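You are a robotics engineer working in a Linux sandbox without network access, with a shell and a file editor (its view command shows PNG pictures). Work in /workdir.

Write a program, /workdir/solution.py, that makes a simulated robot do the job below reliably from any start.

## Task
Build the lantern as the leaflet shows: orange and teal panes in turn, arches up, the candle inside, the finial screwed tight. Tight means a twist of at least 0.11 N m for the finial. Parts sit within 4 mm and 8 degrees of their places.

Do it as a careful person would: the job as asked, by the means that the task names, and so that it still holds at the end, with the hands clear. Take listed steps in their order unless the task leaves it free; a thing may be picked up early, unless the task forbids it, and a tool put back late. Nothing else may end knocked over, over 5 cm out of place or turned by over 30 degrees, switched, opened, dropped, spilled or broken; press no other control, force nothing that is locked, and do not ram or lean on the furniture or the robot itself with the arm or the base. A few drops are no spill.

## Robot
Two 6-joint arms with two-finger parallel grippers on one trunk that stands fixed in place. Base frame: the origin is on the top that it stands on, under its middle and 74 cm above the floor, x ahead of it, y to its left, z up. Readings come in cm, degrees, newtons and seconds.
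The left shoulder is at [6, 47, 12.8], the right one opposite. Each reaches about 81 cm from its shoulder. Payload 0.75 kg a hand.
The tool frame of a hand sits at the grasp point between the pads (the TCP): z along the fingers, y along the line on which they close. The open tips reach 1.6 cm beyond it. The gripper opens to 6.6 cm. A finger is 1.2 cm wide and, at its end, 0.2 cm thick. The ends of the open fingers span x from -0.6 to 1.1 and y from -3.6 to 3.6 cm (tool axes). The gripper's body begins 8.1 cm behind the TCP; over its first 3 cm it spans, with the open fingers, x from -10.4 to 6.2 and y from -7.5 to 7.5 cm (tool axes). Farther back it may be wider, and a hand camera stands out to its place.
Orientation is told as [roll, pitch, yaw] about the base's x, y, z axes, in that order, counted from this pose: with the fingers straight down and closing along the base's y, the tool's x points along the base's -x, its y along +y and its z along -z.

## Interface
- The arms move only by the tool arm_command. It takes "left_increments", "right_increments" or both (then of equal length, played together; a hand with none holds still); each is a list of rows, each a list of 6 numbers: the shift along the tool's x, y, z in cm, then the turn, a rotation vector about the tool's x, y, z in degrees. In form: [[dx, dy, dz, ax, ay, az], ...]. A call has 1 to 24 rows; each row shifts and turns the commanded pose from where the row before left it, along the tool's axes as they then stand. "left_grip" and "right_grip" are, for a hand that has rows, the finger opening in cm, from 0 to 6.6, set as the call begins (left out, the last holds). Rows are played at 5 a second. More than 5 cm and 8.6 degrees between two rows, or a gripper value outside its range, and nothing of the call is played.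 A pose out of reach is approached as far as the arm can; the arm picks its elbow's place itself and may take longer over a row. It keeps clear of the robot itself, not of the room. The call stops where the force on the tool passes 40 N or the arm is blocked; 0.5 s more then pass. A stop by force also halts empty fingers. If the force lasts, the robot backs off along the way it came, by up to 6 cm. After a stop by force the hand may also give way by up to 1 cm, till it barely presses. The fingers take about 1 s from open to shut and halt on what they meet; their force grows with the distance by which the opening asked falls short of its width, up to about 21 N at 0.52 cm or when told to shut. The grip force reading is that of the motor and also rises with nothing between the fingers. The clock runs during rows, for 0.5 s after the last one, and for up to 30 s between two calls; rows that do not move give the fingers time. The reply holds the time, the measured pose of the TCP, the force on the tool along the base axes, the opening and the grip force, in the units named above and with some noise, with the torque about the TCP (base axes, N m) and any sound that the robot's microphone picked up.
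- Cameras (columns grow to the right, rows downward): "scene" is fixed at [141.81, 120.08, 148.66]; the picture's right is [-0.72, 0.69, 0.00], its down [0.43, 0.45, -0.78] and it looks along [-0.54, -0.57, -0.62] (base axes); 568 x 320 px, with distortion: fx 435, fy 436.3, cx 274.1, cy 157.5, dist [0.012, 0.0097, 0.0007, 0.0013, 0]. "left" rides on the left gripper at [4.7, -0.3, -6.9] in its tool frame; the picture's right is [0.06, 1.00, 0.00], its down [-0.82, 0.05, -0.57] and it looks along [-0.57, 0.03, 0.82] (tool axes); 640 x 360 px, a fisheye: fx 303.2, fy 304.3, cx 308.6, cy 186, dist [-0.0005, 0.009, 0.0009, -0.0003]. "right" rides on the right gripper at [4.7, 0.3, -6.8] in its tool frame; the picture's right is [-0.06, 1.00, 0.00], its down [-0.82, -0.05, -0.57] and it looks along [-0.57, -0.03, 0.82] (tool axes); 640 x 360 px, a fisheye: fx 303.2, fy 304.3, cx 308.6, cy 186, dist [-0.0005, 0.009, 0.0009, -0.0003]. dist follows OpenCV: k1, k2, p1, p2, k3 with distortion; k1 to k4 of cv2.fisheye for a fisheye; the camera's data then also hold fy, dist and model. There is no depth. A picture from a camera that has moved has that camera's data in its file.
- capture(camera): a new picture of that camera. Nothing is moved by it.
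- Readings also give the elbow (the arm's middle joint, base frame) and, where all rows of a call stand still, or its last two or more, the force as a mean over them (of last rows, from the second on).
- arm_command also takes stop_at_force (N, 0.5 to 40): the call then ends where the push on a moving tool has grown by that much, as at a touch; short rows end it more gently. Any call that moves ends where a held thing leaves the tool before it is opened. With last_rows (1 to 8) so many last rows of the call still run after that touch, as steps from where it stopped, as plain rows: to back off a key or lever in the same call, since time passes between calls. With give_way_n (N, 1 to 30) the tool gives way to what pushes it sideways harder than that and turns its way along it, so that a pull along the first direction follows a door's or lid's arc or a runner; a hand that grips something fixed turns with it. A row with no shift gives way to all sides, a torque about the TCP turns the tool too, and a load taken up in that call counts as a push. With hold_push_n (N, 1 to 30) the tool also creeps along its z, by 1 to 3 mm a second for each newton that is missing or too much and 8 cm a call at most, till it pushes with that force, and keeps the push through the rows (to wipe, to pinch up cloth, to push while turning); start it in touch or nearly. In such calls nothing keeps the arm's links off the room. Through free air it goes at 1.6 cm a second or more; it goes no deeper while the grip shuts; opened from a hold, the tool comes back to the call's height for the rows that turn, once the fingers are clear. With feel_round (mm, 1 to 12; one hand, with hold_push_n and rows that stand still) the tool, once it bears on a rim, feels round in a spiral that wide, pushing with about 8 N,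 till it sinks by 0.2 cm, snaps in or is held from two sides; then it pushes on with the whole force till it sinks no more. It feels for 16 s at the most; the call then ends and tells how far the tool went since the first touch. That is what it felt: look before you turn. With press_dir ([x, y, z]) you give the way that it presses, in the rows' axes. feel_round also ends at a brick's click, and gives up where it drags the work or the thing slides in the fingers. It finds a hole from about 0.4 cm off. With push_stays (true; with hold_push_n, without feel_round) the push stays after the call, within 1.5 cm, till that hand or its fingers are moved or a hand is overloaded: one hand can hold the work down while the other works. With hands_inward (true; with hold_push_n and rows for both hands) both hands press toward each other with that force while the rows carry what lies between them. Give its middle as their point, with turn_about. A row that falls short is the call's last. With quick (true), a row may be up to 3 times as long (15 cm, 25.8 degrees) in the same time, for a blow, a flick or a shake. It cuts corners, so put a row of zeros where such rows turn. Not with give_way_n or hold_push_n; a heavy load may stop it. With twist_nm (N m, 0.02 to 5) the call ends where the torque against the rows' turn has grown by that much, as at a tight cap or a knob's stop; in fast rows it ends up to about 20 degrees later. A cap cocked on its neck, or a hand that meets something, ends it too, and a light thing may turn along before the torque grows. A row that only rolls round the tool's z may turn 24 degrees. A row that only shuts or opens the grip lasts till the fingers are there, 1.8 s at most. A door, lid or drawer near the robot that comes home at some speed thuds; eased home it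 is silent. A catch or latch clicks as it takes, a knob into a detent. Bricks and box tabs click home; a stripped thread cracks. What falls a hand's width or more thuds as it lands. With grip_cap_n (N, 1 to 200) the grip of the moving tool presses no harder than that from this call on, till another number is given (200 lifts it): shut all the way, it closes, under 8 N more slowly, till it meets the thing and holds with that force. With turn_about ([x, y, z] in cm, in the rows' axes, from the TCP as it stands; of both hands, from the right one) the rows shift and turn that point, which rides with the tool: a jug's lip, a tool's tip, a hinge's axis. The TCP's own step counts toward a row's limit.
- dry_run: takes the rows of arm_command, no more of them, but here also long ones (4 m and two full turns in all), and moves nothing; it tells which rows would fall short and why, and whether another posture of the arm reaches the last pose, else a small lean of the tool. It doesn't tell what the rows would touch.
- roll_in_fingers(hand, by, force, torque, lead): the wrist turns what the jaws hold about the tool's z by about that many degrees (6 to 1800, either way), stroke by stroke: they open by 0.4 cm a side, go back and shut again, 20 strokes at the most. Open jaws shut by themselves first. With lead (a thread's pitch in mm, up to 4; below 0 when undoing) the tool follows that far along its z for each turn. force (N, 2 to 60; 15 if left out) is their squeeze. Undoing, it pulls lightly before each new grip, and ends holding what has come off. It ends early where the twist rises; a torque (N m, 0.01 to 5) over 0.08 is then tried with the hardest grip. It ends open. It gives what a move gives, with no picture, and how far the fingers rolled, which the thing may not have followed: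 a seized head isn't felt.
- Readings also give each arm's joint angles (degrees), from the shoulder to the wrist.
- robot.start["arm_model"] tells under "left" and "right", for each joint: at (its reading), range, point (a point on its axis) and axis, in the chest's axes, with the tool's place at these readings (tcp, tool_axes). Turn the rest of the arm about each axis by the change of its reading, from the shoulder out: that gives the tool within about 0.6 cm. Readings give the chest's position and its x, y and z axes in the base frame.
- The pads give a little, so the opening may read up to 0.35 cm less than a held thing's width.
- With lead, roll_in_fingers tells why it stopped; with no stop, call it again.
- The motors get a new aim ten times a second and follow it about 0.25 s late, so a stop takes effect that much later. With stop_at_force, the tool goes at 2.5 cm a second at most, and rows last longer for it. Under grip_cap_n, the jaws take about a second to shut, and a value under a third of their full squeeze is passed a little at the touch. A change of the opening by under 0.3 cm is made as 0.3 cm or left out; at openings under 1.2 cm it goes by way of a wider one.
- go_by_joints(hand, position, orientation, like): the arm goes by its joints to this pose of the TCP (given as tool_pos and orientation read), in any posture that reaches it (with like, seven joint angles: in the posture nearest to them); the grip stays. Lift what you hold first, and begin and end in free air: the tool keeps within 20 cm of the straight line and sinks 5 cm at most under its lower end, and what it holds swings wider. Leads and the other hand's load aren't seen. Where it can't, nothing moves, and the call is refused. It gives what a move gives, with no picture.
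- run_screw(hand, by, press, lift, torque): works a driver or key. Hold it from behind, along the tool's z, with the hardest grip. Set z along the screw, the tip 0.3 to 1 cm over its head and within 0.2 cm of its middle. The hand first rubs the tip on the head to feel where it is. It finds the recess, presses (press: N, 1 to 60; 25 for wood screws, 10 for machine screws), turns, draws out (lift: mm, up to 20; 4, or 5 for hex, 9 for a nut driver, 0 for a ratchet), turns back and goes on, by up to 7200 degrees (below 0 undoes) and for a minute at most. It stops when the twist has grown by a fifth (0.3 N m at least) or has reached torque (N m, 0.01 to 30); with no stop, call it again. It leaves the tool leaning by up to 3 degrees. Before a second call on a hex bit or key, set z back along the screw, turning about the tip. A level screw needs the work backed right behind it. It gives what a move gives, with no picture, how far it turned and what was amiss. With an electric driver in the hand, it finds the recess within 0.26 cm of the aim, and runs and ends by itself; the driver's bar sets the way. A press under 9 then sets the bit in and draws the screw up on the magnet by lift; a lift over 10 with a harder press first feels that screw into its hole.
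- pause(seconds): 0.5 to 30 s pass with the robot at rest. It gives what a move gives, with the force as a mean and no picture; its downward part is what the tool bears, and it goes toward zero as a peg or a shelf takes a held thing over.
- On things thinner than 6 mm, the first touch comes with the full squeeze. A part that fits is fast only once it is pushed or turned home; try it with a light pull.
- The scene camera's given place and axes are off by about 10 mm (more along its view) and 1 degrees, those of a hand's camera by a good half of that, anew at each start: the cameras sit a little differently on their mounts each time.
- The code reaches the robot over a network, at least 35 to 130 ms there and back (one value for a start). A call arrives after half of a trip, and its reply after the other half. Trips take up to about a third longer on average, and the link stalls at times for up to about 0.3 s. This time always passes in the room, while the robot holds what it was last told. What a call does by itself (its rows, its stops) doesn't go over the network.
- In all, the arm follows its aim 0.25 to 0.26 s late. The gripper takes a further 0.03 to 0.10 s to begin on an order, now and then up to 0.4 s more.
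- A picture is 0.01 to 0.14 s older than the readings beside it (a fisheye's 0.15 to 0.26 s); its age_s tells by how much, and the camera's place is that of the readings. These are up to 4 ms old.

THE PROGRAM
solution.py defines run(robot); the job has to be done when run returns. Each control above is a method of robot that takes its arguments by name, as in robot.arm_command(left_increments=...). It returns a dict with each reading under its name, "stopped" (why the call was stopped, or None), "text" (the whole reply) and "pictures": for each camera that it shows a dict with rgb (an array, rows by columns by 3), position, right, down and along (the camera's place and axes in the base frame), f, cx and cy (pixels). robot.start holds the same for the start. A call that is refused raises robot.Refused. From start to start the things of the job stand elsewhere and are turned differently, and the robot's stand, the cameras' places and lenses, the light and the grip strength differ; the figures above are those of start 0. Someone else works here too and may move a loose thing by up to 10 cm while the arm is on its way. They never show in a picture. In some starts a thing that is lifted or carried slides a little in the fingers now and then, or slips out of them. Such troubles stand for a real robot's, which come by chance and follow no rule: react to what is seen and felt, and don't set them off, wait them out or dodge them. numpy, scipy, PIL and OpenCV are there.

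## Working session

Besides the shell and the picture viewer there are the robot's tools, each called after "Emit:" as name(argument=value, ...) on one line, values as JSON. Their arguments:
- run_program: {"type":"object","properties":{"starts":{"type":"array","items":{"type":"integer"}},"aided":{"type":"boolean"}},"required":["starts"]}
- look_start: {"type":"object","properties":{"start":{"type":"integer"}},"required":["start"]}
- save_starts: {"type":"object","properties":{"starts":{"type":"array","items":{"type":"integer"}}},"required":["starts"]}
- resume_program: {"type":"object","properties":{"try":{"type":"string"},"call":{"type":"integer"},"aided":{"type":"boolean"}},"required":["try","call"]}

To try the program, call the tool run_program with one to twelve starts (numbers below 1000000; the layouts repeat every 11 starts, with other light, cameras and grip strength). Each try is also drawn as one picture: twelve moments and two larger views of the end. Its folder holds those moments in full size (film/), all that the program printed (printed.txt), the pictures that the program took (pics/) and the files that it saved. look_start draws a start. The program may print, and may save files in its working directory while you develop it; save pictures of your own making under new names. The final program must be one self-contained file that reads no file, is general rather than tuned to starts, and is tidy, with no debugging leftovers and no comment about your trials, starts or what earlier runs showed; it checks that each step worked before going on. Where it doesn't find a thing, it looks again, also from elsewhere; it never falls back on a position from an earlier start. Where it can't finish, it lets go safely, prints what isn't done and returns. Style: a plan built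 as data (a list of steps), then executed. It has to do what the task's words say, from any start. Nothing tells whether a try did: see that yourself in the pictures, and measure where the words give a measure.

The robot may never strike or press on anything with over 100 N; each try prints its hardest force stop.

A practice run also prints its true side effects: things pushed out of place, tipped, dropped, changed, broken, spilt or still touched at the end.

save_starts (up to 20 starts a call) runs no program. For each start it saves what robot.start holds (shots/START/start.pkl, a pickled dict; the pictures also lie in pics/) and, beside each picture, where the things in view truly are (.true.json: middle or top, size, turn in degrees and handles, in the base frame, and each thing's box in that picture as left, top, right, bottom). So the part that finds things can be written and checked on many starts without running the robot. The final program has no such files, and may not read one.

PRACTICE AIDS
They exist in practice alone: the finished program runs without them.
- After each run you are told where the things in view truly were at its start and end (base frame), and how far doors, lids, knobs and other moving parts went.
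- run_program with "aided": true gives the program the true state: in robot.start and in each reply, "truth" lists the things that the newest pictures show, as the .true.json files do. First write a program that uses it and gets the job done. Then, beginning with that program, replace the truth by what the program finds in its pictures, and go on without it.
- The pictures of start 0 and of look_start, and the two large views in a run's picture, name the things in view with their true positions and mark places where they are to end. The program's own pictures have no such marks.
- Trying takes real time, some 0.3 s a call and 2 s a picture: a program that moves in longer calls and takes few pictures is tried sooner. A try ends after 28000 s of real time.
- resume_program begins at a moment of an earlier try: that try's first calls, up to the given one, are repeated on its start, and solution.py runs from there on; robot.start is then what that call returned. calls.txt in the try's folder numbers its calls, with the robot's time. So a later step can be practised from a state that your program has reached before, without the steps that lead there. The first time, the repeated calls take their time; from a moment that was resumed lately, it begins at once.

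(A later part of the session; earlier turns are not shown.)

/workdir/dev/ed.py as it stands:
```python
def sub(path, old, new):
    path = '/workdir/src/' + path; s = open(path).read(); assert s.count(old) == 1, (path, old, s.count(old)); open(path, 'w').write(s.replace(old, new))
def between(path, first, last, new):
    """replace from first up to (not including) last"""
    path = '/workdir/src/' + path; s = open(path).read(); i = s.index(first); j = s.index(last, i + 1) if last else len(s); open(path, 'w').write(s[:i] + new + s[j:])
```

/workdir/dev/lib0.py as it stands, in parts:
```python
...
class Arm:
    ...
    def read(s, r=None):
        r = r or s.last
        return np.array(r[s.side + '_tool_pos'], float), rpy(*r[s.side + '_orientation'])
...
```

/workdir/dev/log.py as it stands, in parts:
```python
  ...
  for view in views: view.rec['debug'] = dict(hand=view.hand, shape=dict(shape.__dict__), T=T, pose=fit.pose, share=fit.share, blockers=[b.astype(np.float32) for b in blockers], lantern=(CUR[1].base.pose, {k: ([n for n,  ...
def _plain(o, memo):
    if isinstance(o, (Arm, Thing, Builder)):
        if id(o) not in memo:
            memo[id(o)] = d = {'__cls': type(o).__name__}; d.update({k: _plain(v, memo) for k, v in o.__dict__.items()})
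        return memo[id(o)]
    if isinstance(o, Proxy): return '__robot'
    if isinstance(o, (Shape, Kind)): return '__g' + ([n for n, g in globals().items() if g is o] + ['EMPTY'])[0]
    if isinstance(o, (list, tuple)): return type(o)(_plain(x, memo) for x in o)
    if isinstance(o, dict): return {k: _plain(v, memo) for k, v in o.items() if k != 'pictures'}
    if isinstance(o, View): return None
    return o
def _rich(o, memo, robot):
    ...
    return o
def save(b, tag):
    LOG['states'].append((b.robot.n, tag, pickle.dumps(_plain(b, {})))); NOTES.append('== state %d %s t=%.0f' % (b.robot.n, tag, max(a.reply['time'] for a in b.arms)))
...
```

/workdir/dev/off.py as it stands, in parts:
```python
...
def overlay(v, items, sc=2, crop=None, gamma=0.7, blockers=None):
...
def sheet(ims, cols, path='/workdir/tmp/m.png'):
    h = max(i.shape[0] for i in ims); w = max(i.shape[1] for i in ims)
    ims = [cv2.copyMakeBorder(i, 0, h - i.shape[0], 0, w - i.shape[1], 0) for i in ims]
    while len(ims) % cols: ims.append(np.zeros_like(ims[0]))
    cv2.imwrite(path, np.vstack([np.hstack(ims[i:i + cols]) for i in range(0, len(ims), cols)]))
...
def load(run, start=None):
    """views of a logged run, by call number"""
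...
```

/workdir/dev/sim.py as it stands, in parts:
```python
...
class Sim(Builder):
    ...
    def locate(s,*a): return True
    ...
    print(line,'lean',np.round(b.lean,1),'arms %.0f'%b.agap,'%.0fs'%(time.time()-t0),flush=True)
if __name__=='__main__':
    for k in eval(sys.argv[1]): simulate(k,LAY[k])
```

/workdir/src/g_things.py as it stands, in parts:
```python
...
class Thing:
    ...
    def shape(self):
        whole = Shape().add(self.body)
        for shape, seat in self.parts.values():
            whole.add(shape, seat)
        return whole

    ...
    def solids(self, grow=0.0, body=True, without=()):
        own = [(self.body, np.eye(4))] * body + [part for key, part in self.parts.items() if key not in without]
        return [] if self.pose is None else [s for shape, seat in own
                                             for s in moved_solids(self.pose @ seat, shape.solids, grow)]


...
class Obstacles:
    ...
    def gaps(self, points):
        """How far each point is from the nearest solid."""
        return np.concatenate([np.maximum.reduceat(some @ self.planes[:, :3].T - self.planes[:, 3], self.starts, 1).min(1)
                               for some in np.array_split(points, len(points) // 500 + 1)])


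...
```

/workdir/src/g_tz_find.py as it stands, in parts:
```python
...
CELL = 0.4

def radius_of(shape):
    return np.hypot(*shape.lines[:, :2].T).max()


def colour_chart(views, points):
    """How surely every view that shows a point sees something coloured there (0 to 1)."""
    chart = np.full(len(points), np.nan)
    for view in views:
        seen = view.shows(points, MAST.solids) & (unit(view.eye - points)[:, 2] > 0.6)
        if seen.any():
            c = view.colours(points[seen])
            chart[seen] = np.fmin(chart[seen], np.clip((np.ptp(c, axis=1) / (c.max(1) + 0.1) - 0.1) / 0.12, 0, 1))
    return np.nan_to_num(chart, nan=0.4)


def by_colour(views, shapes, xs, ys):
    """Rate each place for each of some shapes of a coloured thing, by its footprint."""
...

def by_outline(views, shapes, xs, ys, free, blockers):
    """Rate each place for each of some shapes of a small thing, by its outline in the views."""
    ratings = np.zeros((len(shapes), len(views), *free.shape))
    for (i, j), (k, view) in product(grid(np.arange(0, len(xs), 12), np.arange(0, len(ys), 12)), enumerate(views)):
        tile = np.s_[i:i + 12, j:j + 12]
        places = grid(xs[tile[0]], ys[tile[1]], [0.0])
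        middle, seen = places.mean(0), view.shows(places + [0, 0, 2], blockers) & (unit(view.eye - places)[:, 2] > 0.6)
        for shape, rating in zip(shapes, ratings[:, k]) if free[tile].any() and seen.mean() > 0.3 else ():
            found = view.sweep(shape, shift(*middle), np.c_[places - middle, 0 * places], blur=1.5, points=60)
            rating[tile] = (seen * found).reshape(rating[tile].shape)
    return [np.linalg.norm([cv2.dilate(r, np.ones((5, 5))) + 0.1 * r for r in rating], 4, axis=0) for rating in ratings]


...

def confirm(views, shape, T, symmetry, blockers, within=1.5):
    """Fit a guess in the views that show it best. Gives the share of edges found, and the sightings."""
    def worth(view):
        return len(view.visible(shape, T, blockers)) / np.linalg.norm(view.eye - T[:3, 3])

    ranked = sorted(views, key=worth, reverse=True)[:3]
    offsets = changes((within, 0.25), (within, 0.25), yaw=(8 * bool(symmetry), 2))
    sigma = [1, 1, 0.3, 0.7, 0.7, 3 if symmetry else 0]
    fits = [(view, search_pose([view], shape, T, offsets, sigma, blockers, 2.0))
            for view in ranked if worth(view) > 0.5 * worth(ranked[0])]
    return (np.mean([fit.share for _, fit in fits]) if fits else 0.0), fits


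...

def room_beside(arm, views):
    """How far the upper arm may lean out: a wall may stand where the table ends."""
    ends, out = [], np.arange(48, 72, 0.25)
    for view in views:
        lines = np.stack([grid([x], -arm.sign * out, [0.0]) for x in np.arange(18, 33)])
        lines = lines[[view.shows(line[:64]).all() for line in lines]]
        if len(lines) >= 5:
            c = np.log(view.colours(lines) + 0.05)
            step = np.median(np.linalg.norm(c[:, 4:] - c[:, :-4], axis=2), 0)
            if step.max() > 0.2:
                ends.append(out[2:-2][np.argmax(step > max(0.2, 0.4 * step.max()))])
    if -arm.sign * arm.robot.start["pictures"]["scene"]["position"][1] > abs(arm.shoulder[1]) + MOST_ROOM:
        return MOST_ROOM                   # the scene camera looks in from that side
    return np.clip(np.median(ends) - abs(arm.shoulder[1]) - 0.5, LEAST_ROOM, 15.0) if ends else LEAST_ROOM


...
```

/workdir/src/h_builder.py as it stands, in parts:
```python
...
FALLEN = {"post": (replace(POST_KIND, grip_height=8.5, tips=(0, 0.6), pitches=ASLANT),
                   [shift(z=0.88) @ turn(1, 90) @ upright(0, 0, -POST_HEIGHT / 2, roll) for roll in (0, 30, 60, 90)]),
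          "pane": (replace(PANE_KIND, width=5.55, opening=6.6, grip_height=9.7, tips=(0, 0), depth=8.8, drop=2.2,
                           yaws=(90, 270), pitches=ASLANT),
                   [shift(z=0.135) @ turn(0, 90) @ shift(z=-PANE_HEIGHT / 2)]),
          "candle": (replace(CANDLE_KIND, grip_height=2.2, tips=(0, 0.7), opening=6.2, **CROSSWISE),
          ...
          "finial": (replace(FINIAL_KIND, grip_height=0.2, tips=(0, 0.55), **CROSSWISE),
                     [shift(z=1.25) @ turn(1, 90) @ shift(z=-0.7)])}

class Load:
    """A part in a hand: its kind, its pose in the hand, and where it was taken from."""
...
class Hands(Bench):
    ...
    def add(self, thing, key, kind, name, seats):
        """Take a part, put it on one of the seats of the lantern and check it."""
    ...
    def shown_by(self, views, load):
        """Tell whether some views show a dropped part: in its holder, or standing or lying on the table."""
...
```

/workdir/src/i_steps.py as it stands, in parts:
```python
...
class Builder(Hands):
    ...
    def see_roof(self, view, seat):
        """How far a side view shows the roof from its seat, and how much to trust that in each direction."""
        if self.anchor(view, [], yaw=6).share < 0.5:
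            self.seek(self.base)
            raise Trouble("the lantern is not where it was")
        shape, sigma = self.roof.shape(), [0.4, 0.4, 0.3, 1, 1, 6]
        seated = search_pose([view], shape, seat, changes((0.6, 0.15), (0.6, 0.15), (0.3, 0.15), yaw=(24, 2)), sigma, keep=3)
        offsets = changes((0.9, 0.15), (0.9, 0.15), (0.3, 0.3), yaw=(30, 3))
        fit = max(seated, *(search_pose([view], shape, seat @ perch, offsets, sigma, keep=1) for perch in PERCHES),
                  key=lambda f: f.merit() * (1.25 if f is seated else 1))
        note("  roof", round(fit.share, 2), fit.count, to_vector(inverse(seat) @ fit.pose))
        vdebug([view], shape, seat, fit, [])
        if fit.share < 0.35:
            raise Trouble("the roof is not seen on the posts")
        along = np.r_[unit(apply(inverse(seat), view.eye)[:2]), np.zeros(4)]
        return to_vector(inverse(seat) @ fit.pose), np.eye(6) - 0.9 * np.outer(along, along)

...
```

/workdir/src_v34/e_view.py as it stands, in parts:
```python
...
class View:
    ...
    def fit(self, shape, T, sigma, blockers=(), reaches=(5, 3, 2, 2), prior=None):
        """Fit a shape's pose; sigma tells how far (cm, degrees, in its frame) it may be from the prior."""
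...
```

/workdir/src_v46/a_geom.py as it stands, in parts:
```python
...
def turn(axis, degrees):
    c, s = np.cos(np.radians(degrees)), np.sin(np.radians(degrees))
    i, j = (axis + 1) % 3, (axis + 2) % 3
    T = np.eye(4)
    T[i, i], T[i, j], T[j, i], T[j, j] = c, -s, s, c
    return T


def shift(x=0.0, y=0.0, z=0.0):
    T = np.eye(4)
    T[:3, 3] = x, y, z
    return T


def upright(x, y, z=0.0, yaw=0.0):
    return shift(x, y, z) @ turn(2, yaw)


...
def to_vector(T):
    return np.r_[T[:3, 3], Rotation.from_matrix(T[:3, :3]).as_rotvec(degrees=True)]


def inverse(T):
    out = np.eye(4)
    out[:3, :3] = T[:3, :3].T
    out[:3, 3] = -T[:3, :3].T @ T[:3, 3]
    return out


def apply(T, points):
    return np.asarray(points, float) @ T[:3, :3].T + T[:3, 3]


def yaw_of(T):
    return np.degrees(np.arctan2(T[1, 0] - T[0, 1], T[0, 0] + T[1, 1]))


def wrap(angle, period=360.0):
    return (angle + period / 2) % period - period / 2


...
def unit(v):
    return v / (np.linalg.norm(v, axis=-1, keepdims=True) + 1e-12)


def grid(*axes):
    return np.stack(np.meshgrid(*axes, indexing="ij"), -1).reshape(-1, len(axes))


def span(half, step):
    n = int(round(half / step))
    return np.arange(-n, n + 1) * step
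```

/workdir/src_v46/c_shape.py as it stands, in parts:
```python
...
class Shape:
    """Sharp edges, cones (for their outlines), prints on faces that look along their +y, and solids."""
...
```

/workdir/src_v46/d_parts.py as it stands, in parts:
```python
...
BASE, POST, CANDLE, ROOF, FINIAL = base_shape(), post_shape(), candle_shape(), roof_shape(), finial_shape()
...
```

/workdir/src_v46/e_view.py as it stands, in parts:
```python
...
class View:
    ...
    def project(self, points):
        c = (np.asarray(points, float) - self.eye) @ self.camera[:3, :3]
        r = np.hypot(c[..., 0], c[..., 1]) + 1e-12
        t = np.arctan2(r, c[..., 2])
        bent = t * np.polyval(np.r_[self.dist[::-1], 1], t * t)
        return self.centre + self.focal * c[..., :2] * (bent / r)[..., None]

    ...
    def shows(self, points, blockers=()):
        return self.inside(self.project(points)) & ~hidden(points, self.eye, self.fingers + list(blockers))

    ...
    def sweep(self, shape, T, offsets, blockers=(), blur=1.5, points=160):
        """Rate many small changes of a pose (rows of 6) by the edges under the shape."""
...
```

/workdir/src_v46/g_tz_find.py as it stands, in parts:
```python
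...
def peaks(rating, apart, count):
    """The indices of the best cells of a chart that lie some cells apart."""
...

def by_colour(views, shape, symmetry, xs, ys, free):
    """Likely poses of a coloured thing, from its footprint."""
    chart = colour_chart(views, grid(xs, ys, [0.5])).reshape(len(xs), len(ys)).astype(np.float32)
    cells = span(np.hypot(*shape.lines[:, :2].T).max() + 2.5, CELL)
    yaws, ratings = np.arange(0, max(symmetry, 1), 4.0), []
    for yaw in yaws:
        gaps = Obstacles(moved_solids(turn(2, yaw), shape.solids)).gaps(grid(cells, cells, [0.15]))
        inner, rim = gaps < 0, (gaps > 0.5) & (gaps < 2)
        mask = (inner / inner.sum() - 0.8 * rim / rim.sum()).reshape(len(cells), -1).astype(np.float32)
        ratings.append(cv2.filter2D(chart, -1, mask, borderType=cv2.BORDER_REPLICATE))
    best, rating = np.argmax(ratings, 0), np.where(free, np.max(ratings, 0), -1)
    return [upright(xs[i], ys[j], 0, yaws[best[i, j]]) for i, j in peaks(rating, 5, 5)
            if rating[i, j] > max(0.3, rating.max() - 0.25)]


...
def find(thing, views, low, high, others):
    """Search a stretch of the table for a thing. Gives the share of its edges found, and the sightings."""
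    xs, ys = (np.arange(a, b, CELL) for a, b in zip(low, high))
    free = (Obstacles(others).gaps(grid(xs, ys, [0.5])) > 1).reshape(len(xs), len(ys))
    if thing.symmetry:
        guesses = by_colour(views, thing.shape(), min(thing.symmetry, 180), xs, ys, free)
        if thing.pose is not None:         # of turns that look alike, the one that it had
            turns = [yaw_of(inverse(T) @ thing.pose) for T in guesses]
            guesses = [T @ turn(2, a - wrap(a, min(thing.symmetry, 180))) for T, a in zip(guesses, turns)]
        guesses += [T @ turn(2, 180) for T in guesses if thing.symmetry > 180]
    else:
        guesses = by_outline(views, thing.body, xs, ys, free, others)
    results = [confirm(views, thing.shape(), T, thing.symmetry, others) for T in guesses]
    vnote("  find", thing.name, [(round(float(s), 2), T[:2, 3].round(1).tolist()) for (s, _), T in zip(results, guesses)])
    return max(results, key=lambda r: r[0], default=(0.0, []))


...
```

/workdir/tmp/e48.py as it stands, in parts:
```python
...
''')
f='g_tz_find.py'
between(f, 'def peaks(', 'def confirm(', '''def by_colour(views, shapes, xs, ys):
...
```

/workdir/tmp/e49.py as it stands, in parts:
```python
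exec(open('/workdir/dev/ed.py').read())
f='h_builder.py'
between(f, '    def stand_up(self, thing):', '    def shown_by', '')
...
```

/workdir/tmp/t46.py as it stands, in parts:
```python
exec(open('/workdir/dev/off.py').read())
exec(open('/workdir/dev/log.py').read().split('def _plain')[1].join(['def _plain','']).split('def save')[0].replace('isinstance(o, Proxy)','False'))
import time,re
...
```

Emit:
run_program(starts=[286,290,293], aided=true)

```text
start 286: the program ran to its end; ended at 440 s after 141 calls; force stops 0; side effects: none; picture: runs/049_start286/film.png
truly, at the start (base frame, cm): lantern base middle [18.3, -3.8, 1.3], turned 104.0 degrees; lantern post middle [28.2, -33.6, 7.1], turned 161.0 degrees; orange pane middle [28.2, 15.8, 5.9], turned -173.0 degrees; lantern post middle [29.9, -28.8, 7.1], turned 161.0 degrees; orange pane middle [27.8, 19.4, 5.9], turned -173.0 degrees; lantern post middle [31.5, -24.1, 7.1], turned 161.0 degrees; orange pane middle [27.3, 23.0, 5.9], turned -173.0 degrees; lantern post middle [23.5, -31.9, 7.1], turned 161.0 degrees; teal pane middle [26.9, 26.5, 5.9], turned -173.0 degrees; lantern post middle [25.2, -27.2, 7.1], turned 161.0 degrees; teal pane middle [26.5, 30.1, 5.9], turned -173.0 degrees; lantern post middle [26.8, -22.5, 7.1], turned 161.0 degrees; teal pane middle [26.0, 33.7, 5.9], turned -173.0 degrees; battery candle middle [11.3, -20.9, 3.9], turned 87.0 degrees; lantern roof middle [5.7, 22.6, 4.1], turned 88.0 degrees; finial middle [16.6, -33.1, 1.9], turned 88.0 degrees
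truly, at the end (base frame, cm): lantern base middle [18.3, -3.8, 1.3], turned 104.0 degrees; lantern post middle [28.2, -33.6, 7.1], turned 161.0 degrees; orange pane middle [28.2, 15.8, 5.9], turned -173.0 degrees; lantern post middle [29.9, -28.8, 7.1], turned 161.0 degrees; orange pane middle [27.8, 19.4, 5.9], turned -173.0 degrees; lantern post middle [31.5, -24.1, 7.1], turned 161.0 degrees; orange pane middle [27.3, 23.0, 5.9], turned -173.0 degrees; lantern post middle [23.5, -31.9, 7.1], turned 161.0 degrees; teal pane middle [26.9, 26.5, 5.9], turned -173.0 degrees; lantern post middle [25.2, -27.2, 7.1], turned 161.0 degrees; teal pane middle [26.5, 30.1, 5.9], turned -173.0 degrees; lantern post middle [26.8, -22.5, 7.1], turned 161.0 degrees; teal pane middle [26.0, 33.7, 5.9], turned -173.0 degrees; battery candle middle [11.3, -20.9, 3.9], turned 87.0 degrees; lantern roof middle [5.7, 22.6, 4.1], turned 88.0 degrees; finial middle [-1.8, -16.0, 1.1], turned 151.0 degrees
finial calls 62 75 before [([6.4, -11.4, 1.9], 0)] after [([6.4, -11.4, 1.9], 0)] believed [  6.1 -11.3]
finial 138 TROUBLE the finial is not seen in its place, nor where it can be taken from
[]

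start 290: the program ran to its end; ended at 494 s after 190 calls; force stops 0; side effects: none; picture: runs/049_start290/film.png
truly, at the start (base frame, cm): lantern base middle [19.5, 3.9, 1.3], turned -113.0 degrees; lantern post middle [6.3, 30.7, 7.1], turned -7.0 degrees; orange pane middle [2.7, -10.3, 5.9], turned -7.0 degrees; lantern post middle [5.6, 25.7, 7.1], turned -7.0 degrees; orange pane middle [2.3, -13.9, 5.9], turned -7.0 degrees; lantern post middle [5.0, 20.8, 7.1], turned -7.0 degrees; orange pane middle [1.8, -17.4, 5.9], turned -7.0 degrees; lantern post middle [11.2, 30.1, 7.1], turned -7.0 degrees; teal pane middle [1.3, -21.0, 5.9], turned -7.0 degrees; lantern post middle [10.6, 25.1, 7.1], turned -7.0 degrees; teal pane middle [0.9, -24.6, 5.9], turned -7.0 degrees; lantern post middle [10.0, 20.1, 7.1], turned -7.0 degrees; teal pane middle [0.4, -28.2, 5.9], turned -7.0 degrees; battery candle middle [19.7, 26.3, 3.9], turned -114.0 degrees; lantern roof middle [21.1, -26.4, 4.1], turned -100.0 degrees; finial middle [30.4, 29.3, 1.9], turned -112.0 degrees
truly, at the end (base frame, cm): lantern base middle [19.5, 3.9, 1.3], turned -113.0 degrees; lantern post middle [6.3, 30.7, 7.1], turned -7.0 degrees; orange pane middle [2.7, -10.3, 5.9], turned -7.0 degrees; lantern post middle [5.6, 25.7, 7.1], turned -7.0 degrees; orange pane middle [2.3, -13.9, 5.9], turned -7.0 degrees; lantern post middle [5.0, 20.8, 7.1], turned -7.0 degrees; orange pane middle [1.8, -17.4, 5.9], turned -7.0 degrees; lantern post middle [11.2, 30.1, 7.1], turned -7.0 degrees; teal pane middle [1.3, -21.0, 5.9], turned -7.0 degrees; lantern post middle [10.6, 25.1, 7.1], turned -7.0 degrees; teal pane middle [0.9, -24.6, 5.9], turned -7.0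 degrees; lantern post middle [10.0, 20.1, 7.1], turned -7.0 degrees; teal pane middle [0.4, -28.2, 5.9], turned -7.0 degrees; battery candle middle [25.2, 25.7, 3.9], turned 142.0 degrees; lantern roof middle [21.1, -26.4, 4.1], turned -100.0 degrees; finial middle [30.6, 18.3, 1.3], turned 95.0 degrees
finial calls 63 76 before [([30.6, 18.3, 1.3], 90)] after [([30.6, 18.3, 1.3], 90)] believed [40.8 -3.6]
finial 129 TROUBLE there is no way to reach the finial
candle calls 147 185 before [([20.2, 25.1, 1.9], 90)] after [([25.2, 25.7, 3.9], 0)] believed [25.7 25.8]
finial 188 TROUBLE there is no way to reach the finial
['169  STOPPED stopped in row 4 (left hand): the force on the tool changed by as much as was']

start 293: the program ran to its end; ended at 549 s after 185 calls; force stops 0; side effects: none; picture: runs/049_start293/film.png
truly, at the start (base frame, cm): lantern base middle [18.4, 3.3, 1.3], turned 116.0 degrees; lantern post middle [24.1, -27.8, 7.1], turned 151.0 degrees; orange pane middle [27.8, 20.4, 5.9], turned 166.0 degrees; lantern post middle [26.5, -23.4, 7.1], turned 151.0 degrees; orange pane middle [28.6, 23.9, 5.9], turned 166.0 degrees; lantern post middle [28.9, -19.0, 7.1], turned 151.0 degrees; orange pane middle [29.4, 27.4, 5.9], turned 166.0 degrees; lantern post middle [19.7, -25.4, 7.1], turned 151.0 degrees; teal pane middle [30.3, 30.9, 5.9], turned 166.0 degrees; lantern post middle [22.1, -21.0, 7.1], turned 151.0 degrees; teal pane middle [31.1, 34.4, 5.9], turned 166.0 degrees; lantern post middle [24.5, -16.6, 7.1], turned 151.0 degrees; teal pane middle [32.0, 37.9, 5.9], turned 166.0 degrees; battery candle middle [-2.1, -8.1, 3.9], turned 99.0 degrees; lantern roof middle [5.9, 26.2, 4.1], turned 92.0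 degrees; finial middle [3.1, -15.4, 1.9], turned 108.0 degrees
truly, at the end (base frame, cm): lantern base middle [18.4, 3.3, 1.3], turned 116.0 degrees; lantern post middle [24.1, -27.8, 7.1], turned 151.0 degrees; orange pane middle [27.8, 20.4, 5.9], turned 166.0 degrees; lantern post middle [26.5, -23.4, 7.1], turned 151.0 degrees; orange pane middle [28.6, 23.9, 5.9], turned 166.0 degrees; lantern post middle [28.9, -19.0, 7.1], turned 151.0 degrees; orange pane middle [29.4, 27.4, 5.9], turned 166.0 degrees; lantern post middle [19.7, -25.4, 7.1], turned 151.0 degrees; teal pane middle [30.3, 30.9, 5.9], turned 166.0 degrees; lantern post middle [22.1, -21.0, 7.1], turned 151.0 degrees; teal pane middle [31.1, 34.4, 5.9], turned 166.0 degrees; lantern post middle [24.5, -16.6, 7.1], turned 151.0 degrees; teal pane middle [32.0, 37.9, 5.9], turned 166.0 degrees; battery candle middle [-2.1, -8.1, 3.9], turned 99.0 degrees; lantern roof middle [5.9, 26.2, 4.1], turned 92.0 degrees; finial middle [8.5, -18.9, 1.1], turned 118.0 degrees
finial calls 63 101 before [([4.5, -14.6, 1.3], 90)] after [([2.4, -16.2, 1.9], 0)] believed [  1.7 -15.5]
finial 182 TROUBLE the fallen part is not to be seen
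['84  STOPPED stopped in row 5 (right hand): the force on the tool changed by as much as was']
```

```bash
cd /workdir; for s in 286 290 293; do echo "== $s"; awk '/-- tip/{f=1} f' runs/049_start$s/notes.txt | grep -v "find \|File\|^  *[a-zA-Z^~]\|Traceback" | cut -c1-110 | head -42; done
```

```text
== 286
47-- tip finial
47  grasp 9.6 -20 300
50  sight finial 0.93 107 [-0.31  0.03  0.05  0.11  0.04 -0.  ]
53  width 2.47 [ 0.01  0.03  0.01 -0.06  0.17  0.07]
72  locate finial 0.42 None
72  locate finial 0.78 [  6.09 -11.28]
== state 75 finial t=200
75-- tip finial
75  grasp 0.0 0 75
78  sight finial 0.93 90 [ 0.43 -0.1   0.02  0.19 -0.26  0.  ]
83  width 2.45 [ 0.01 -0.1   0.03  0.22  0.06  0.24]
100  locate finial 0.5 None
100  locate finial 0.41 None
112  locate finial 0.38 None
112  locate finial 0.27 None
125  locate finial 0.47 None
125  locate finial 0.51 None
138  locate finial 0.39 None
138  locate finial 0.37 None
<run_path>.Trouble: the finial is not seen in its place, nor where it can be taken from

== 290
47-- tip finial
48  grasp 0.0 0 330
51  sight finial 0.87 85 [-0.38 -0.24 -0.05 -0.18  0.07  0.  ]
55  width 2.6 [-0.05 -0.05 -0.08  0.24 -0.27  0.13]
73  locate finial 0.22 None
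73  locate finial 0.66 [40.8  -3.56]
== state 76 finial t=206
76-- tip finial
76  grasp 0.0 0 60
79  sight finial 0.24 25 [-0.38 -0.07 -0.8  -0.13 -0.39 -0.  ]
89  locate finial 0.41 [40.8  -3.56]
101  locate finial 0.52 [40.8  -3.56]
114  locate finial 0.44 [40.8  -3.56]
127  locate finial 0.59 [ 5.03 35.04]
127  grasp 20.0 30 135
128  grasp 24.3 30 150
<run_path>.Trouble: there is no way to reach the finial

== state 132 finial t=341
132-- tip candle
132  grasp 0.1 0 330
135  sight candle 0.9 80 [-0.18  0.17 -0.09  0.12 -0.26 -0.  ]
139  width 3.66 [ 0.03 -0.04  0.06 -0.15  0.1   0.01]
157  locate candle 0.88 [21.   24.18]
157  locate candle 0.47 None
157  grasp 85.2 65 180
161  sight fallen part 0.83 38 [ 0.22  0.02  0.03 -0.   -0.08 -0.12]
161  part 0.83 38 [ 0.   -0.    0.   -0.01 -0.13 -0.  ]
165  width 3.63 [ 0.09  0.13  0.05 -0.38  0.21 -0.11]
165  aside 25.0 27.0 [  0.65 -20.91  12.07 118.57] 20.0 45.0
169  STOPPED stopped in row 4 (left hand): the force on the tool changed by as much as was asked; the commande
169  down [ 0.05  0.   -0.19 -0.   -0.09 -0.04] 0.17
182  locate candle 0.32 None
182  locate candle 0.88 [25.66 25.76]
== state 185 candle t=491
185-- tip finial
185  grasp 14.9 30 120
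186  grasp 16.4 30 135
187  grasp 31.4 30 150
<run_path>.Trouble: there is no way to reach the finial

== state 190 finial t=494
== 293
47-- tip finial
47  grasp 0.2 0 135
51  sight finial 0.77 76 [ 0.   -0.1   0.02  0.08  0.08  0.  ]
56  width 2.44 [-0.    0.03 -0.05 -0.03  0.06 -0.18]
73  locate finial 0.79 [  5.15 -14.14]
73  locate finial 0.48 None
73  grasp 92.0 -65 0
76  sight fallen part 0.67 76 [-0.01  0.17  0.2  -0.    0.91 -1.4 ]
76  part 0.63 73 [-0.03 -0.01 -0.    0.03  0.19  0.02]
80  width 2.59 [-0.02  0.03  0.06 -0.05  0.15 -0.16]
80  aside 2.0 -16.0 [  0.44 -26.1    6.99 148.02] 20.0 45.0
84  STOPPED stopped in row 5 (right hand): the force on the tool changed by as much as was asked; the commande
84  down [-0.16 -0.13 -0.07  0.17 -0.23  0.31] 0.16
98  locate finial 0.45 None
98  locate finial 0.75 [  1.71 -15.54]
== state 101 finial t=266
101-- tip finial
101  grasp 0.0 0 105
105  sight finial 0.83 83 [ 0.18 -0.36  0.1   0.49 -0.23 -0.  ]
111  width 2.59 [ 0.06 -0.03  0.07  0.01  0.15 -0.06]
130  locate finial 0.58 [  7.47 -19.06]
130  locate finial 0.53 None
130  grasp 94.9 65 180
133  sight fallen part 0.33 33 [-0.81  0.03 -0.52 -0.    0.2   1.26]
144  locate fallen part 0.51 [  7.47 -19.06]
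156  locate fallen part 0.28 [  7.47 -19.06]
169  locate fallen part 0.33 [  7.47 -19.06]
182  locate fallen part 0.31 [  7.47 -19.06]
<run_path>.Trouble: the fallen part is not to be seen
```

```bash
cd /workdir && cat > tmp/t47.py <<'EOF'
exec(open('/workdir/dev/off.py').read())
for st in (286,290,293):
    L,V=load(49,st); last=None
    for n in V.ns:
        for t in V.recs[n]['truth'] or []:
            if 'finial' in t['name']:
                s=str((t['centre'],t['yaw'],t['tilt'],t['foot_top_z']))
                if s!=last: print(st,n,s); last=s
    print([ (n,V.recs[n]['side'][0]) for n in V.ns if n>55])
EOF
python tmp/t47.py | sed "s/, '/'/g; s/[()']//g"
```

```text
286 4 [16.6, -33.1, 1.9], 88.0, 0, [0.0, 3.8]
286 62 [6.4, -11.4, 1.9], -39.0, 0, [0.0, 3.8]
286 90 [-1.8, -16.0, 1.1], 151.0, 110, [-1.3, 3.4]
[62r, 64r, 66r, 68r, 70r, 72r, 75r, 78r, 90r, 92r, 94r, 96r, 98r, 100r, 104l, 106l, 108l, 110l, 112l, 116r, 118r, 120r, 122r, 125r, 129l, 131l, 133l, 135l, 138l]
290 4 [30.4, 29.3, 1.9], -112.0, 0, [0.0, 3.8]
290 63 [30.6, 18.3, 1.3], 95.0, 90, [-0.2, 2.9]
[63l, 65l, 67l, 69l, 71l, 73l, 76l, 79r, 81r, 83r, 85r, 87r, 89r, 93l, 95l, 97l, 99l, 101l, 105r, 107r, 109r, 111r, 114r, 118l, 120l, 122l, 124l, 127l, 135l, 147l, 149l, 151l, 153l, 155l, 157l, 161l, 174l, 176l, 178l, 180l, 182l, 185l]
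293 4 [3.1, -15.4, 1.9], 108.0, 0, [0.0, 3.8]
293 63 [4.5, -14.6, 1.3], 96.0, 90, [-0.2, 2.9]
293 90 [2.4, -16.2, 1.9], 52.0, 0, [0.0, 3.8]
293 120 [8.5, -18.9, 1.1], 118.0, 110, [-1.0, 3.2]
[63r, 65r, 67r, 69r, 71r, 73r, 76r, 90r, 92r, 94r, 96r, 98r, 101r, 105r, 120r, 122r, 124r, 126r, 128r, 130r, 133r, 136r, 138r, 140r, 142r, 144r, 148l, 150l, 152l, 154l, 156l, 160r, 162r, 164r, 166r, 169r, 173l, 175l, 177l, 179l, 182l]
```

```bash
cd /workdir && grep "find finial" runs/049_start290/notes.txt | sed -n 2,3p | cut -c1-330; cat > tmp/t48.py <<'EOF'
exec(open('/workdir/dev/off.py').read())
L,V=load(49,290)
P=np.array([30.6,18.3,1.3])
ims=[]
for n in (65,67,69,71,73,93):
    v=V[n]; im=overlay(v,[],0.7).copy(); u=v.project(P)*0.7; cv2.circle(im,(int(u[0]),int(u[1])),18,(0,0,255),1); u=v.project(np.array([40.8,-3.6,1]))*0.7; cv2.circle(im,(int(u[0]),int(u[1])),12,(255,0,0),1); ims.append(im)
    print(n,v.shows(P[None]),unit(v.eye-P)[2].round(2))
sheet(ims,3)
EOF
python tmp/t48.py
```

```text
47  find finial [(0.2, [-3.6, -10.0]), (0.43, [38.4, -14.4]), (0.31, [-4.4, -26.8]), (0.49, [39.6, -1.6]), (0.21, [-3.2, -12.8])]
73  find finial [(0.33, [26.0, 11.0]), (0.28, [28.0, 8.2]), (0.1, [0.4, 25.0]), (0.18, [-5.2, 36.2]), (0.22, [-4.8, 29.4]), (0.5, [26.0, 11.0]), (0.51, [28.0, 8.2]), (0.08, [0.4, 25.0]), (0.05, [-5.2, 36.2]), (0.18, [-4.8, 29.4])]
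65 [False] 0.84
67 [ True] 0.9
69 [False] 0.95
71 [ True] 0.99
73 [ True] 0.94
93 [False] 0.84
```

View /workdir/tmp/m.png

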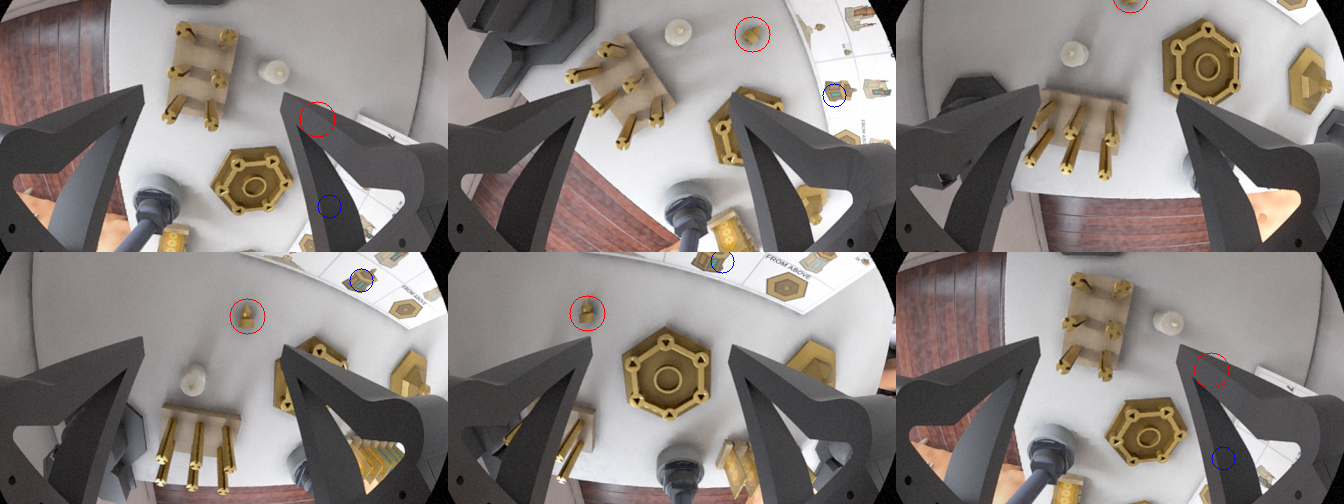

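```bash
cd /workdir && cat > tmp/t49.py <<'EOF'
exec(open('/workdir/dev/off.py').read())
exec(open('/workdir/dev/log.py').read().split('def _plain')[1].join(['def _plain','']).split('def save')[0].replace('isinstance(o, Proxy)','False'))
import time,re
EMPTY=Shape()
def note(*a): pass
WAYS=[shift(z=1.25) @ turn(1, 90) @ shift(z=-0.7), shift(z=1.46) @ turn(1, 110) @ shift(z=-0.7)]
CASES=[(49,290,[65,67,69,71,73],(30.6,18.3),0),(49,290,[93,95,97,99,101],(30.6,18.3),0),(49,290,[118,120,122,124,127],(30.6,18.3),0),(49,286,[92,94,96,98,100],(-1.8,-16),1),(49,286,[116,118,120,122,125],(-1.8,-16),1),
 (49,293,[65,67,69,71,73],(4.5,-14.6),0),(49,293,[122,124,126,128,130],(8.5,-18.9),1),(49,293,[160,162,164,166,169],(8.5,-18.9),1),(48,288,[566,568,570,572,574],(1.2,-7.8),0),(48,288,[597,599,601,603,605],(1.2,-7.8),0)]
def case(k):
    run,start,ns,xy,w=CASES[k]; L,V=load(run,start)
    b=_rich(pickle.loads([s for s in L['states'] if s[1] in('survey','the roof')][0][2]),{},None); b.finial.pose=None
    arms={a.side:a for a in b.arms}; views=[V[n] for n in ns]
    for v in views: v.arm=arms[v.rec['side']]; v.locate()
    return b,views,np.array(xy),w
if __name__=='__main__' and len(sys.argv)>1:
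  ims=[]
  for k in eval(sys.argv[1]):
    b,views,xy,w=case(k); arm=views[0].arm
    sides=sorted((-46*arm.sign,3*arm.sign)); xs,ys=np.arange(-8,40,CELL),np.arange(*sides,CELL); others=b.solids()
    free=(Obstacles(others).gaps(grid(xs,ys,[0.5]))>1).reshape(len(xs),len(ys))
    near=(np.linalg.norm(grid(xs,ys)-xy,axis=1)<2.2).reshape(free.shape)
    shapes=[Shape().add(FINIAL,turn(2,y)@WAYS[w]) for y in range(0,360,20)]
    o=np.max(by_outline(views,shapes,xs,ys,free,others),0); c=np.max(list(by_colour(views,shapes,xs,ys)),0); u=by_outline(views,[FINIAL],xs,ys,free,others)[0]
    print(k,' '.join('%s true %.2f other %.2f;'%(n,(r*free)[near].max(),(r*free)[~near].max()) for n,r in (('outline',o),('colour',c),('upright',u),('prod',o*cv2.dilate(c,np.ones((5,5)))))),flush=True)
EOF
(OMP_NUM_THREADS=1 python tmp/t49.py "range(0,5)" > tmp/a.txt 2>&1 & OMP_NUM_THREADS=1 python tmp/t49.py "range(5,10)" > tmp/b.txt 2>&1; wait); cat tmp/a.txt tmp/b.txt
```

```text
0 outline true 0.29 other 0.61; colour true 1.00 other 0.42; upright true 0.43 other 0.38; prod true 0.29 other 0.24;
1 outline true 0.29 other 0.68; colour true 1.00 other 0.37; upright true 0.42 other 0.38; prod true 0.29 other 0.27;
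2 outline true 0.32 other 0.73; colour true 1.00 other 0.82; upright true 0.47 other 0.36; prod true 0.32 other 0.53;
3 outline true 0.68 other 0.53; colour true 1.00 other 0.73; upright true 0.43 other 0.35; prod true 0.67 other 0.52;
4 outline true 0.62 other 0.37; colour true 1.00 other 0.91; upright true 0.46 other 0.39; prod true 0.61 other 0.30;
5 outline true 0.52 other 0.57; colour true 0.99 other 0.70; upright true 0.47 other 0.35; prod true 0.52 other 0.29;
6 outline true 0.40 other 0.51; colour true 1.00 other 0.98; upright true 0.48 other 0.43; prod true 0.40 other 0.38;
7 outline true 0.32 other 0.49; colour true 1.00 other 0.98; upright true 0.43 other 0.40; prod true 0.32 other 0.39;
8 outline true 0.30 other 0.43; colour true 0.91 other 0.85; upright true 0.27 other 0.30; prod true 0.27 other 0.22;
9 outline true 0.43 other 0.47; colour true 0.93 other 0.39; upright true 0.32 other 0.26; prod true 0.40 other 0.31;
```

```bash
cd /workdir && cat > tmp/t50.py <<'EOF'
__name__='x'
exec(open('/workdir/tmp/t49.py').read())
CASES.append((49,290,[149,151,153,155,157],(20.6,24.7),0))
b,views,xy,w=case(10); arm=views[0].arm; b.candle.pose=None
sides=sorted((-46*arm.sign,3*arm.sign)); xs,ys=np.arange(-8,40,CELL),np.arange(*sides,CELL); others=b.solids()
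free=(Obstacles(others).gaps(grid(xs,ys,[0.5]))>1).reshape(len(xs),len(ys))
near=(np.linalg.norm(grid(xs,ys)-xy,axis=1)<2.5).reshape(free.shape)
for yaws in (range(0,360,20),range(0,180,30),range(0,180,45)):
    shapes=[Shape().add(CANDLE,turn(2,y)@FALLEN['candle'][1][0]) for y in yaws]
    o=np.max(by_outline(views,shapes,xs,ys,free,others),0); c=np.max(list(by_colour(views,shapes,xs,ys)),0); u=by_outline(views,[CANDLE],xs,ys,free,others)[0]
    print(' '.join('%s true %.2f other %.2f;'%(n,(r*free)[near].max(),(r*free)[~near].max()) for n,r in (('outline',o),('colour',c),('upright',u))),flush=True)
EOF
python tmp/t50.py
```

```text
outline true 0.48 other 0.40; colour true 0.07 other 0.67; upright true 0.34 other 0.43;
outline true 0.48 other 0.38; colour true 0.07 other 0.67; upright true 0.34 other 0.43;
outline true 0.19 other 0.38; colour true 0.07 other 0.67; upright true 0.34 other 0.43;
```

```bash
cd /workdir && cp src_v46/g_tz_find.py src/g_tz_find.py && cat > tmp/e50.py <<'EOF'
exec(open('/workdir/dev/ed.py').read())
f='g_tz_find.py'
sub(f, '''def colour_chart(''', '''def radius_of(shape):
    return np.hypot(*shape.lines[:, :2].T).max()


def colour_chart(''')
sub(f, 'def by_colour(views, shape, symmetry, xs, ys, free):', 'def by_colour(views, shape, yaws, xs, ys, free):')
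sub(f, '''    cells = span(np.hypot(*shape.lines[:, :2].T).max() + 2.5, CELL)
    yaws, ratings = np.arange(0, max(symmetry, 1), 4.0), []
''', '''    cells, ratings = span(radius_of(shape) + 2.5, CELL), []
''')
between(f, 'def by_outline(', 'def confirm(', '''def by_outline(views, shape, yaws, xs, ys, free, blockers):
    """Likely places of a small thing, from its outline in each view."""
    ratings = np.zeros((len(yaws), len(views), *free.shape))
    for (i, j), (k, view) in product(grid(np.arange(0, len(xs), 12), np.arange(0, len(ys), 12)), enumerate(views)):
        tile = np.s_[i:i + 12, j:j + 12]
        places = grid(xs[tile[0]], ys[tile[1]], [0.0])
        middle, seen = places.mean(0), view.shows(places + [0, 0, 2], blockers) & (unit(view.eye - places)[:, 2] > 0.6)
        for yaw, rating in zip(yaws, ratings[:, k]) if free[tile].any() and seen.mean() > 0.3 else ():
            T = upright(*middle, yaw)
            found = view.sweep(shape, T, np.c_[apply(inverse(T), places), 0 * places], blur=1.5, points=60)
            rating[tile] = (seen * found).reshape(rating[tile].shape)
    rating = np.linalg.norm([[cv2.dilate(r, np.ones((5, 5))) + 0.1 * r for r in turned] for turned in ratings], 4, axis=1).max(0)
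    return [upright(xs[i], ys[j]) for i, j in peaks(np.where(free, rating, -1), 6, 5)]


''')
between(f, '    free = (Obstacles(others)', 'def room_beside', '''    shape, obstacles = thing.shape(), Obstacles(others)
    free, small = (obstacles.gaps(grid(xs, ys, [0.5])) > 1).reshape(len(xs), len(ys)), radius_of(shape) < 5.5
    yaws = np.arange(0, np.clip(thing.symmetry, 1, 180), 20 if small else 4)
    guesses = by_colour(views, shape, yaws, xs, ys, free) if thing.symmetry else []
    if small:
        guesses += by_outline(views, shape, yaws, xs, ys, free, others)
        guesses = [upright(*T[:3, 3], yaw) for T in guesses for yaw in yaws]
    elif thing.pose is not None:           # of turns that look alike, the one that it had
        turns = [yaw_of(inverse(T) @ thing.pose) for T in guesses]
        guesses = [T @ turn(2, a - wrap(a, min(thing.symmetry, 180))) for T, a in zip(guesses, turns)]
    guesses += [T @ turn(2, 180) for T in guesses if thing.symmetry > 180]
    results = [confirm(views, shape, T, thing.symmetry, others) for T in guesses]
    results = [(share, fits) for share, fits in results
               if fits and obstacles.gaps(np.array([apply(fit.pose, [0, 0, 0.5]) for _, fit in fits])).min() > 0.5]
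    vnote("  find", thing.name, [(round(float(s), 2), to_vector(f[0][1].pose)[[0, 1, 5]].round(1).tolist(), [x.count for _, x in f]) for s, f in sorted(results, key=lambda r: -r[0])[:4]])
    return max(results, key=lambda result: result[0], default=(0.0, []))


''')
f='h_builder.py'
sub(f, '''                     [shift(z=1.25) @ turn(1, 90) @ shift(z=-0.7)])}''', '''                     [shift(z=height) @ turn(1, tilt) @ shift(z=-0.7) for height, tilt in ((1.25, 90), (1.46, 110))])}''')
EOF
python tmp/e50.py && cat > tmp/t51.py <<'EOF'
__name__='x'
exec(open('/workdir/tmp/t49.py').read())
CASES.append((49,290,[149,151,153,155,157],(20.6,24.7),0))
def vnote(*a): print('    ',*a[2:])
for k in eval(sys.argv[1]):
    b,views,xy,w=case(k); name='candle' if k==10 else 'finial'; th=getattr(b,name); th.pose=None; t=time.time()
    print(k,xy,w); kind=FALLEN[name][0]
    b.shown_by(views,Load(kind,None,th,None,None)); print('  =>',len(b.fallen.parts),'%.0fs'%(time.time()-t),flush=True)
EOF
(OMP_NUM_THREADS=1 python tmp/t51.py "[0,1,2,3,4,10]" > tmp/a.txt 2>&1 & OMP_NUM_THREADS=1 python tmp/t51.py "range(5,10)" > tmp/b.txt 2>&1; wait); cat tmp/a.txt tmp/b.txt | cut -c1-128 | tr -d ' '
```

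```text
0[30.618.3]0
[(0.74,[29.6,18.6,3.2],[73,89,99]),(0.72,[29.9,18.5,7.8],[86,94,68]),(0.55,[29.6,18.6,-178.5],[57,69,61
[(0.53,[29.3,18.5,10.4],[55,67,65]),(0.51,[30.7,19.3,-128.6],[69,57,56]),(0.51,[29.8,18.6,2.1],[76,59,4
[(0.66,[39.8,-2.1,0.0],[76,69,79]),(0.55,[31.5,18.1,-0.0],[55,64,59]),(0.3,[14.2,41.7,0.0],[23]),(0.28,
=>199s
1[30.618.3]0
[(0.74,[29.8,18.3,6.3],[90,92,76]),(0.62,[28.5,18.4,5.9],[36,92,92]),(0.55,[29.6,18.6,-175.4],[60,62,63
[(0.52,[29.7,18.6,2.5],[76,53,55]),(0.52,[29.7,18.6,2.5],[76,53,55]),(0.49,[30.6,19.4,-127.1],[62,58,55
[(0.52,[31.3,18.2,0.0],[53,58,58]),(0.46,[31.4,18.2,-0.0],[54,49,46]),(0.24,[4.4,34.7,0.0],[19,23,20]),
=>187s
2[30.618.3]0
[(0.8,[4.9,35.2,13.0],[37]),(0.75,[29.7,18.4,4.6],[95,102,75]),(0.75,[29.8,18.4,5.6],[104,96,71]),(0.6,
[(0.54,[30.1,17.8,106.4],[52,66,69]),(0.53,[30.2,17.8,108.4],[59,66,63]),(0.52,[30.2,17.8,108.3],[54,63,
[(0.59,[5.0,35.0,-0.0],[32,16,13]),(0.52,[30.6,18.0,0.0],[48,51,61]),(0.21,[3.0,37.6,-0.0],[20]),(0.15,
=>188s
3[-1.8-16.]1
[(0.7,[-8.8,-0.0,49.1],[43,33,22]),(0.67,[-7.4,-0.4,156.7],[63,39,24]),(0.62,[-7.4,-0.6,127.8],[46,35]),
[(0.85,[-1.2,-15.4,-153.0],[91,97,99]),(0.84,[-1.2,-15.4,-152.6],[91,96,99]),(0.83,[-1.3,-15.4,-150.3],[8
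[(0.41,[-1.2,-15.5,-0.0],[44,47,44]),(0.25,[1.7,-38.2,-0.0],[24,33]),(0.24,[27.7,-37.9,0.0],[18,8,13]),
=>174s
4[-1.8-16.]1
[(0.54,[-1.7,-14.7,-113.0],[58,68,42]),(0.54,[-1.7,-14.7,-112.5],[56,64,41]),(0.51,[-2.7,-15.6,-7.0],[59,
[(0.81,[-1.2,-15.4,-152.1],[89,88,65]),(0.76,[-1.2,-15.4,-153.7],[92,85]),(0.75,[-1.1,-15.4,-152.1],[90,8
[(0.51,[-1.3,-15.4,0.0],[56,50,38]),(0.35,[33.6,-21.3,-0.0],[18,9,25]),(0.25,[36.6,-24.2,0.0],[9,20]),(
=>189s
10[20.624.7]0
[(0.89,[21.0,24.2,113.5],[107,100,85]),(0.88,[20.9,24.1,114.3],[101,81,108]),(0.8,[21.0,24.2,-66.6],[91,
[(0.47,[29.1,18.7,0.0],[42,44,55]),(0.28,[2.7,22.9,-0.0],[34,10,25]),(0.26,[2.6,30.5,0.0],[6,26,29]),(
=>136s
5[4.5-14.6]0
[(0.78,[5.2,-14.1,-174.4],[93,92,91]),(0.78,[5.2,-14.1,-174.4],[93,92,91]),(0.76,[5.2,-14.0,-172.0],[87,
[(0.51,[4.3,-13.6,-105.5],[62,58,62]),(0.51,[4.4,-14.7,-166.7],[63,62,57]),(0.51,[4.7,-13.4,-97.1],[58,5
[(0.48,[3.7,-14.8,0.0],[53,50,54]),(0.34,[14.4,-43.2,0.0],[28]),(0.19,[37.3,-18.2,-0.0],[14,16,35]),(0.1
=>192s
6[8.5-18.9]1
[(0.58,[7.5,-19.1,21.9],[69,68,56]),(0.58,[7.5,-19.1,21.9],[69,68,56]),(0.48,[8.6,-19.2,158.8],[50,67,5
[(0.72,[7.1,-19.1,23.8],[82,75,95]),(0.7,[7.1,-19.1,23.9],[81,72,93]),(0.65,[7.1,-19.1,27.1],[72,73,84]
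[(0.53,[7.0,-19.0,0.0],[56,51,69]),(0.31,[14.4,-42.5,-0.0],[28]),(0.17,[37.3,-18.6,-0.0],[12,14,26])]
=>194s
7[8.5-18.9]1
[(0.56,[7.5,-18.8,-85.2],[57,63,67]),(0.53,[7.4,-18.7,-76.5],[60,58,61]),(0.5,[8.4,-19.1,157.9],[55,60,
[(0.75,[7.0,-19.2,24.0],[92,91,75]),(0.75,[7.0,-19.2,25.8],[90,90,77]),(0.74,[7.0,-19.2,25.7],[89,90,75
[(0.51,[8.5,-17.9,0.0],[60,49,48]),(0.23,[40.3,-19.4,0.0],[31,22,24]),(0.16,[22.6,-12.1,0.0],[18,11,16]
=>1102s
8[1.2-7.8]0
[(0.88,[4.6,-4.1,12.1],[7]),(0.88,[4.6,-3.9,7.9],[7]),(0.81,[0.9,-6.4,-60.9],[94,93]),(0.75,[0.9,-6.5,12
[(0.59,[1.7,-7.8,171.5],[59,49]),(0.58,[1.0,-6.7,-159.9],[61,57]),(0.58,[1.1,-6.7,-164.0],[62,56]),(0.58,
[(0.62,[1.0,-6.6,0.0],[68,79]),(0.0,[12.3,-17.0,0.0],[0,0,0]),(0.0,[8.3,-15.7,0.0],[0,0])]
=>181s
9[1.2-7.8]0
[(0.74,[1.0,-6.4,-62.6],[82,90,83]),(0.73,[0.9,-6.4,121.2],[73,67,48]),(0.73,[0.9,-6.5,121.3],[72,49,67
[(0.61,[0.7,-6.0,126.1],[42,25,27]),(0.6,[0.9,-6.8,99.9],[40,56,50]),(0.58,[0.5,-6.2,140.8],[39,32,30])
[(0.55,[1.0,-6.6,-0.0],[67,64,68])]
=>177s
```

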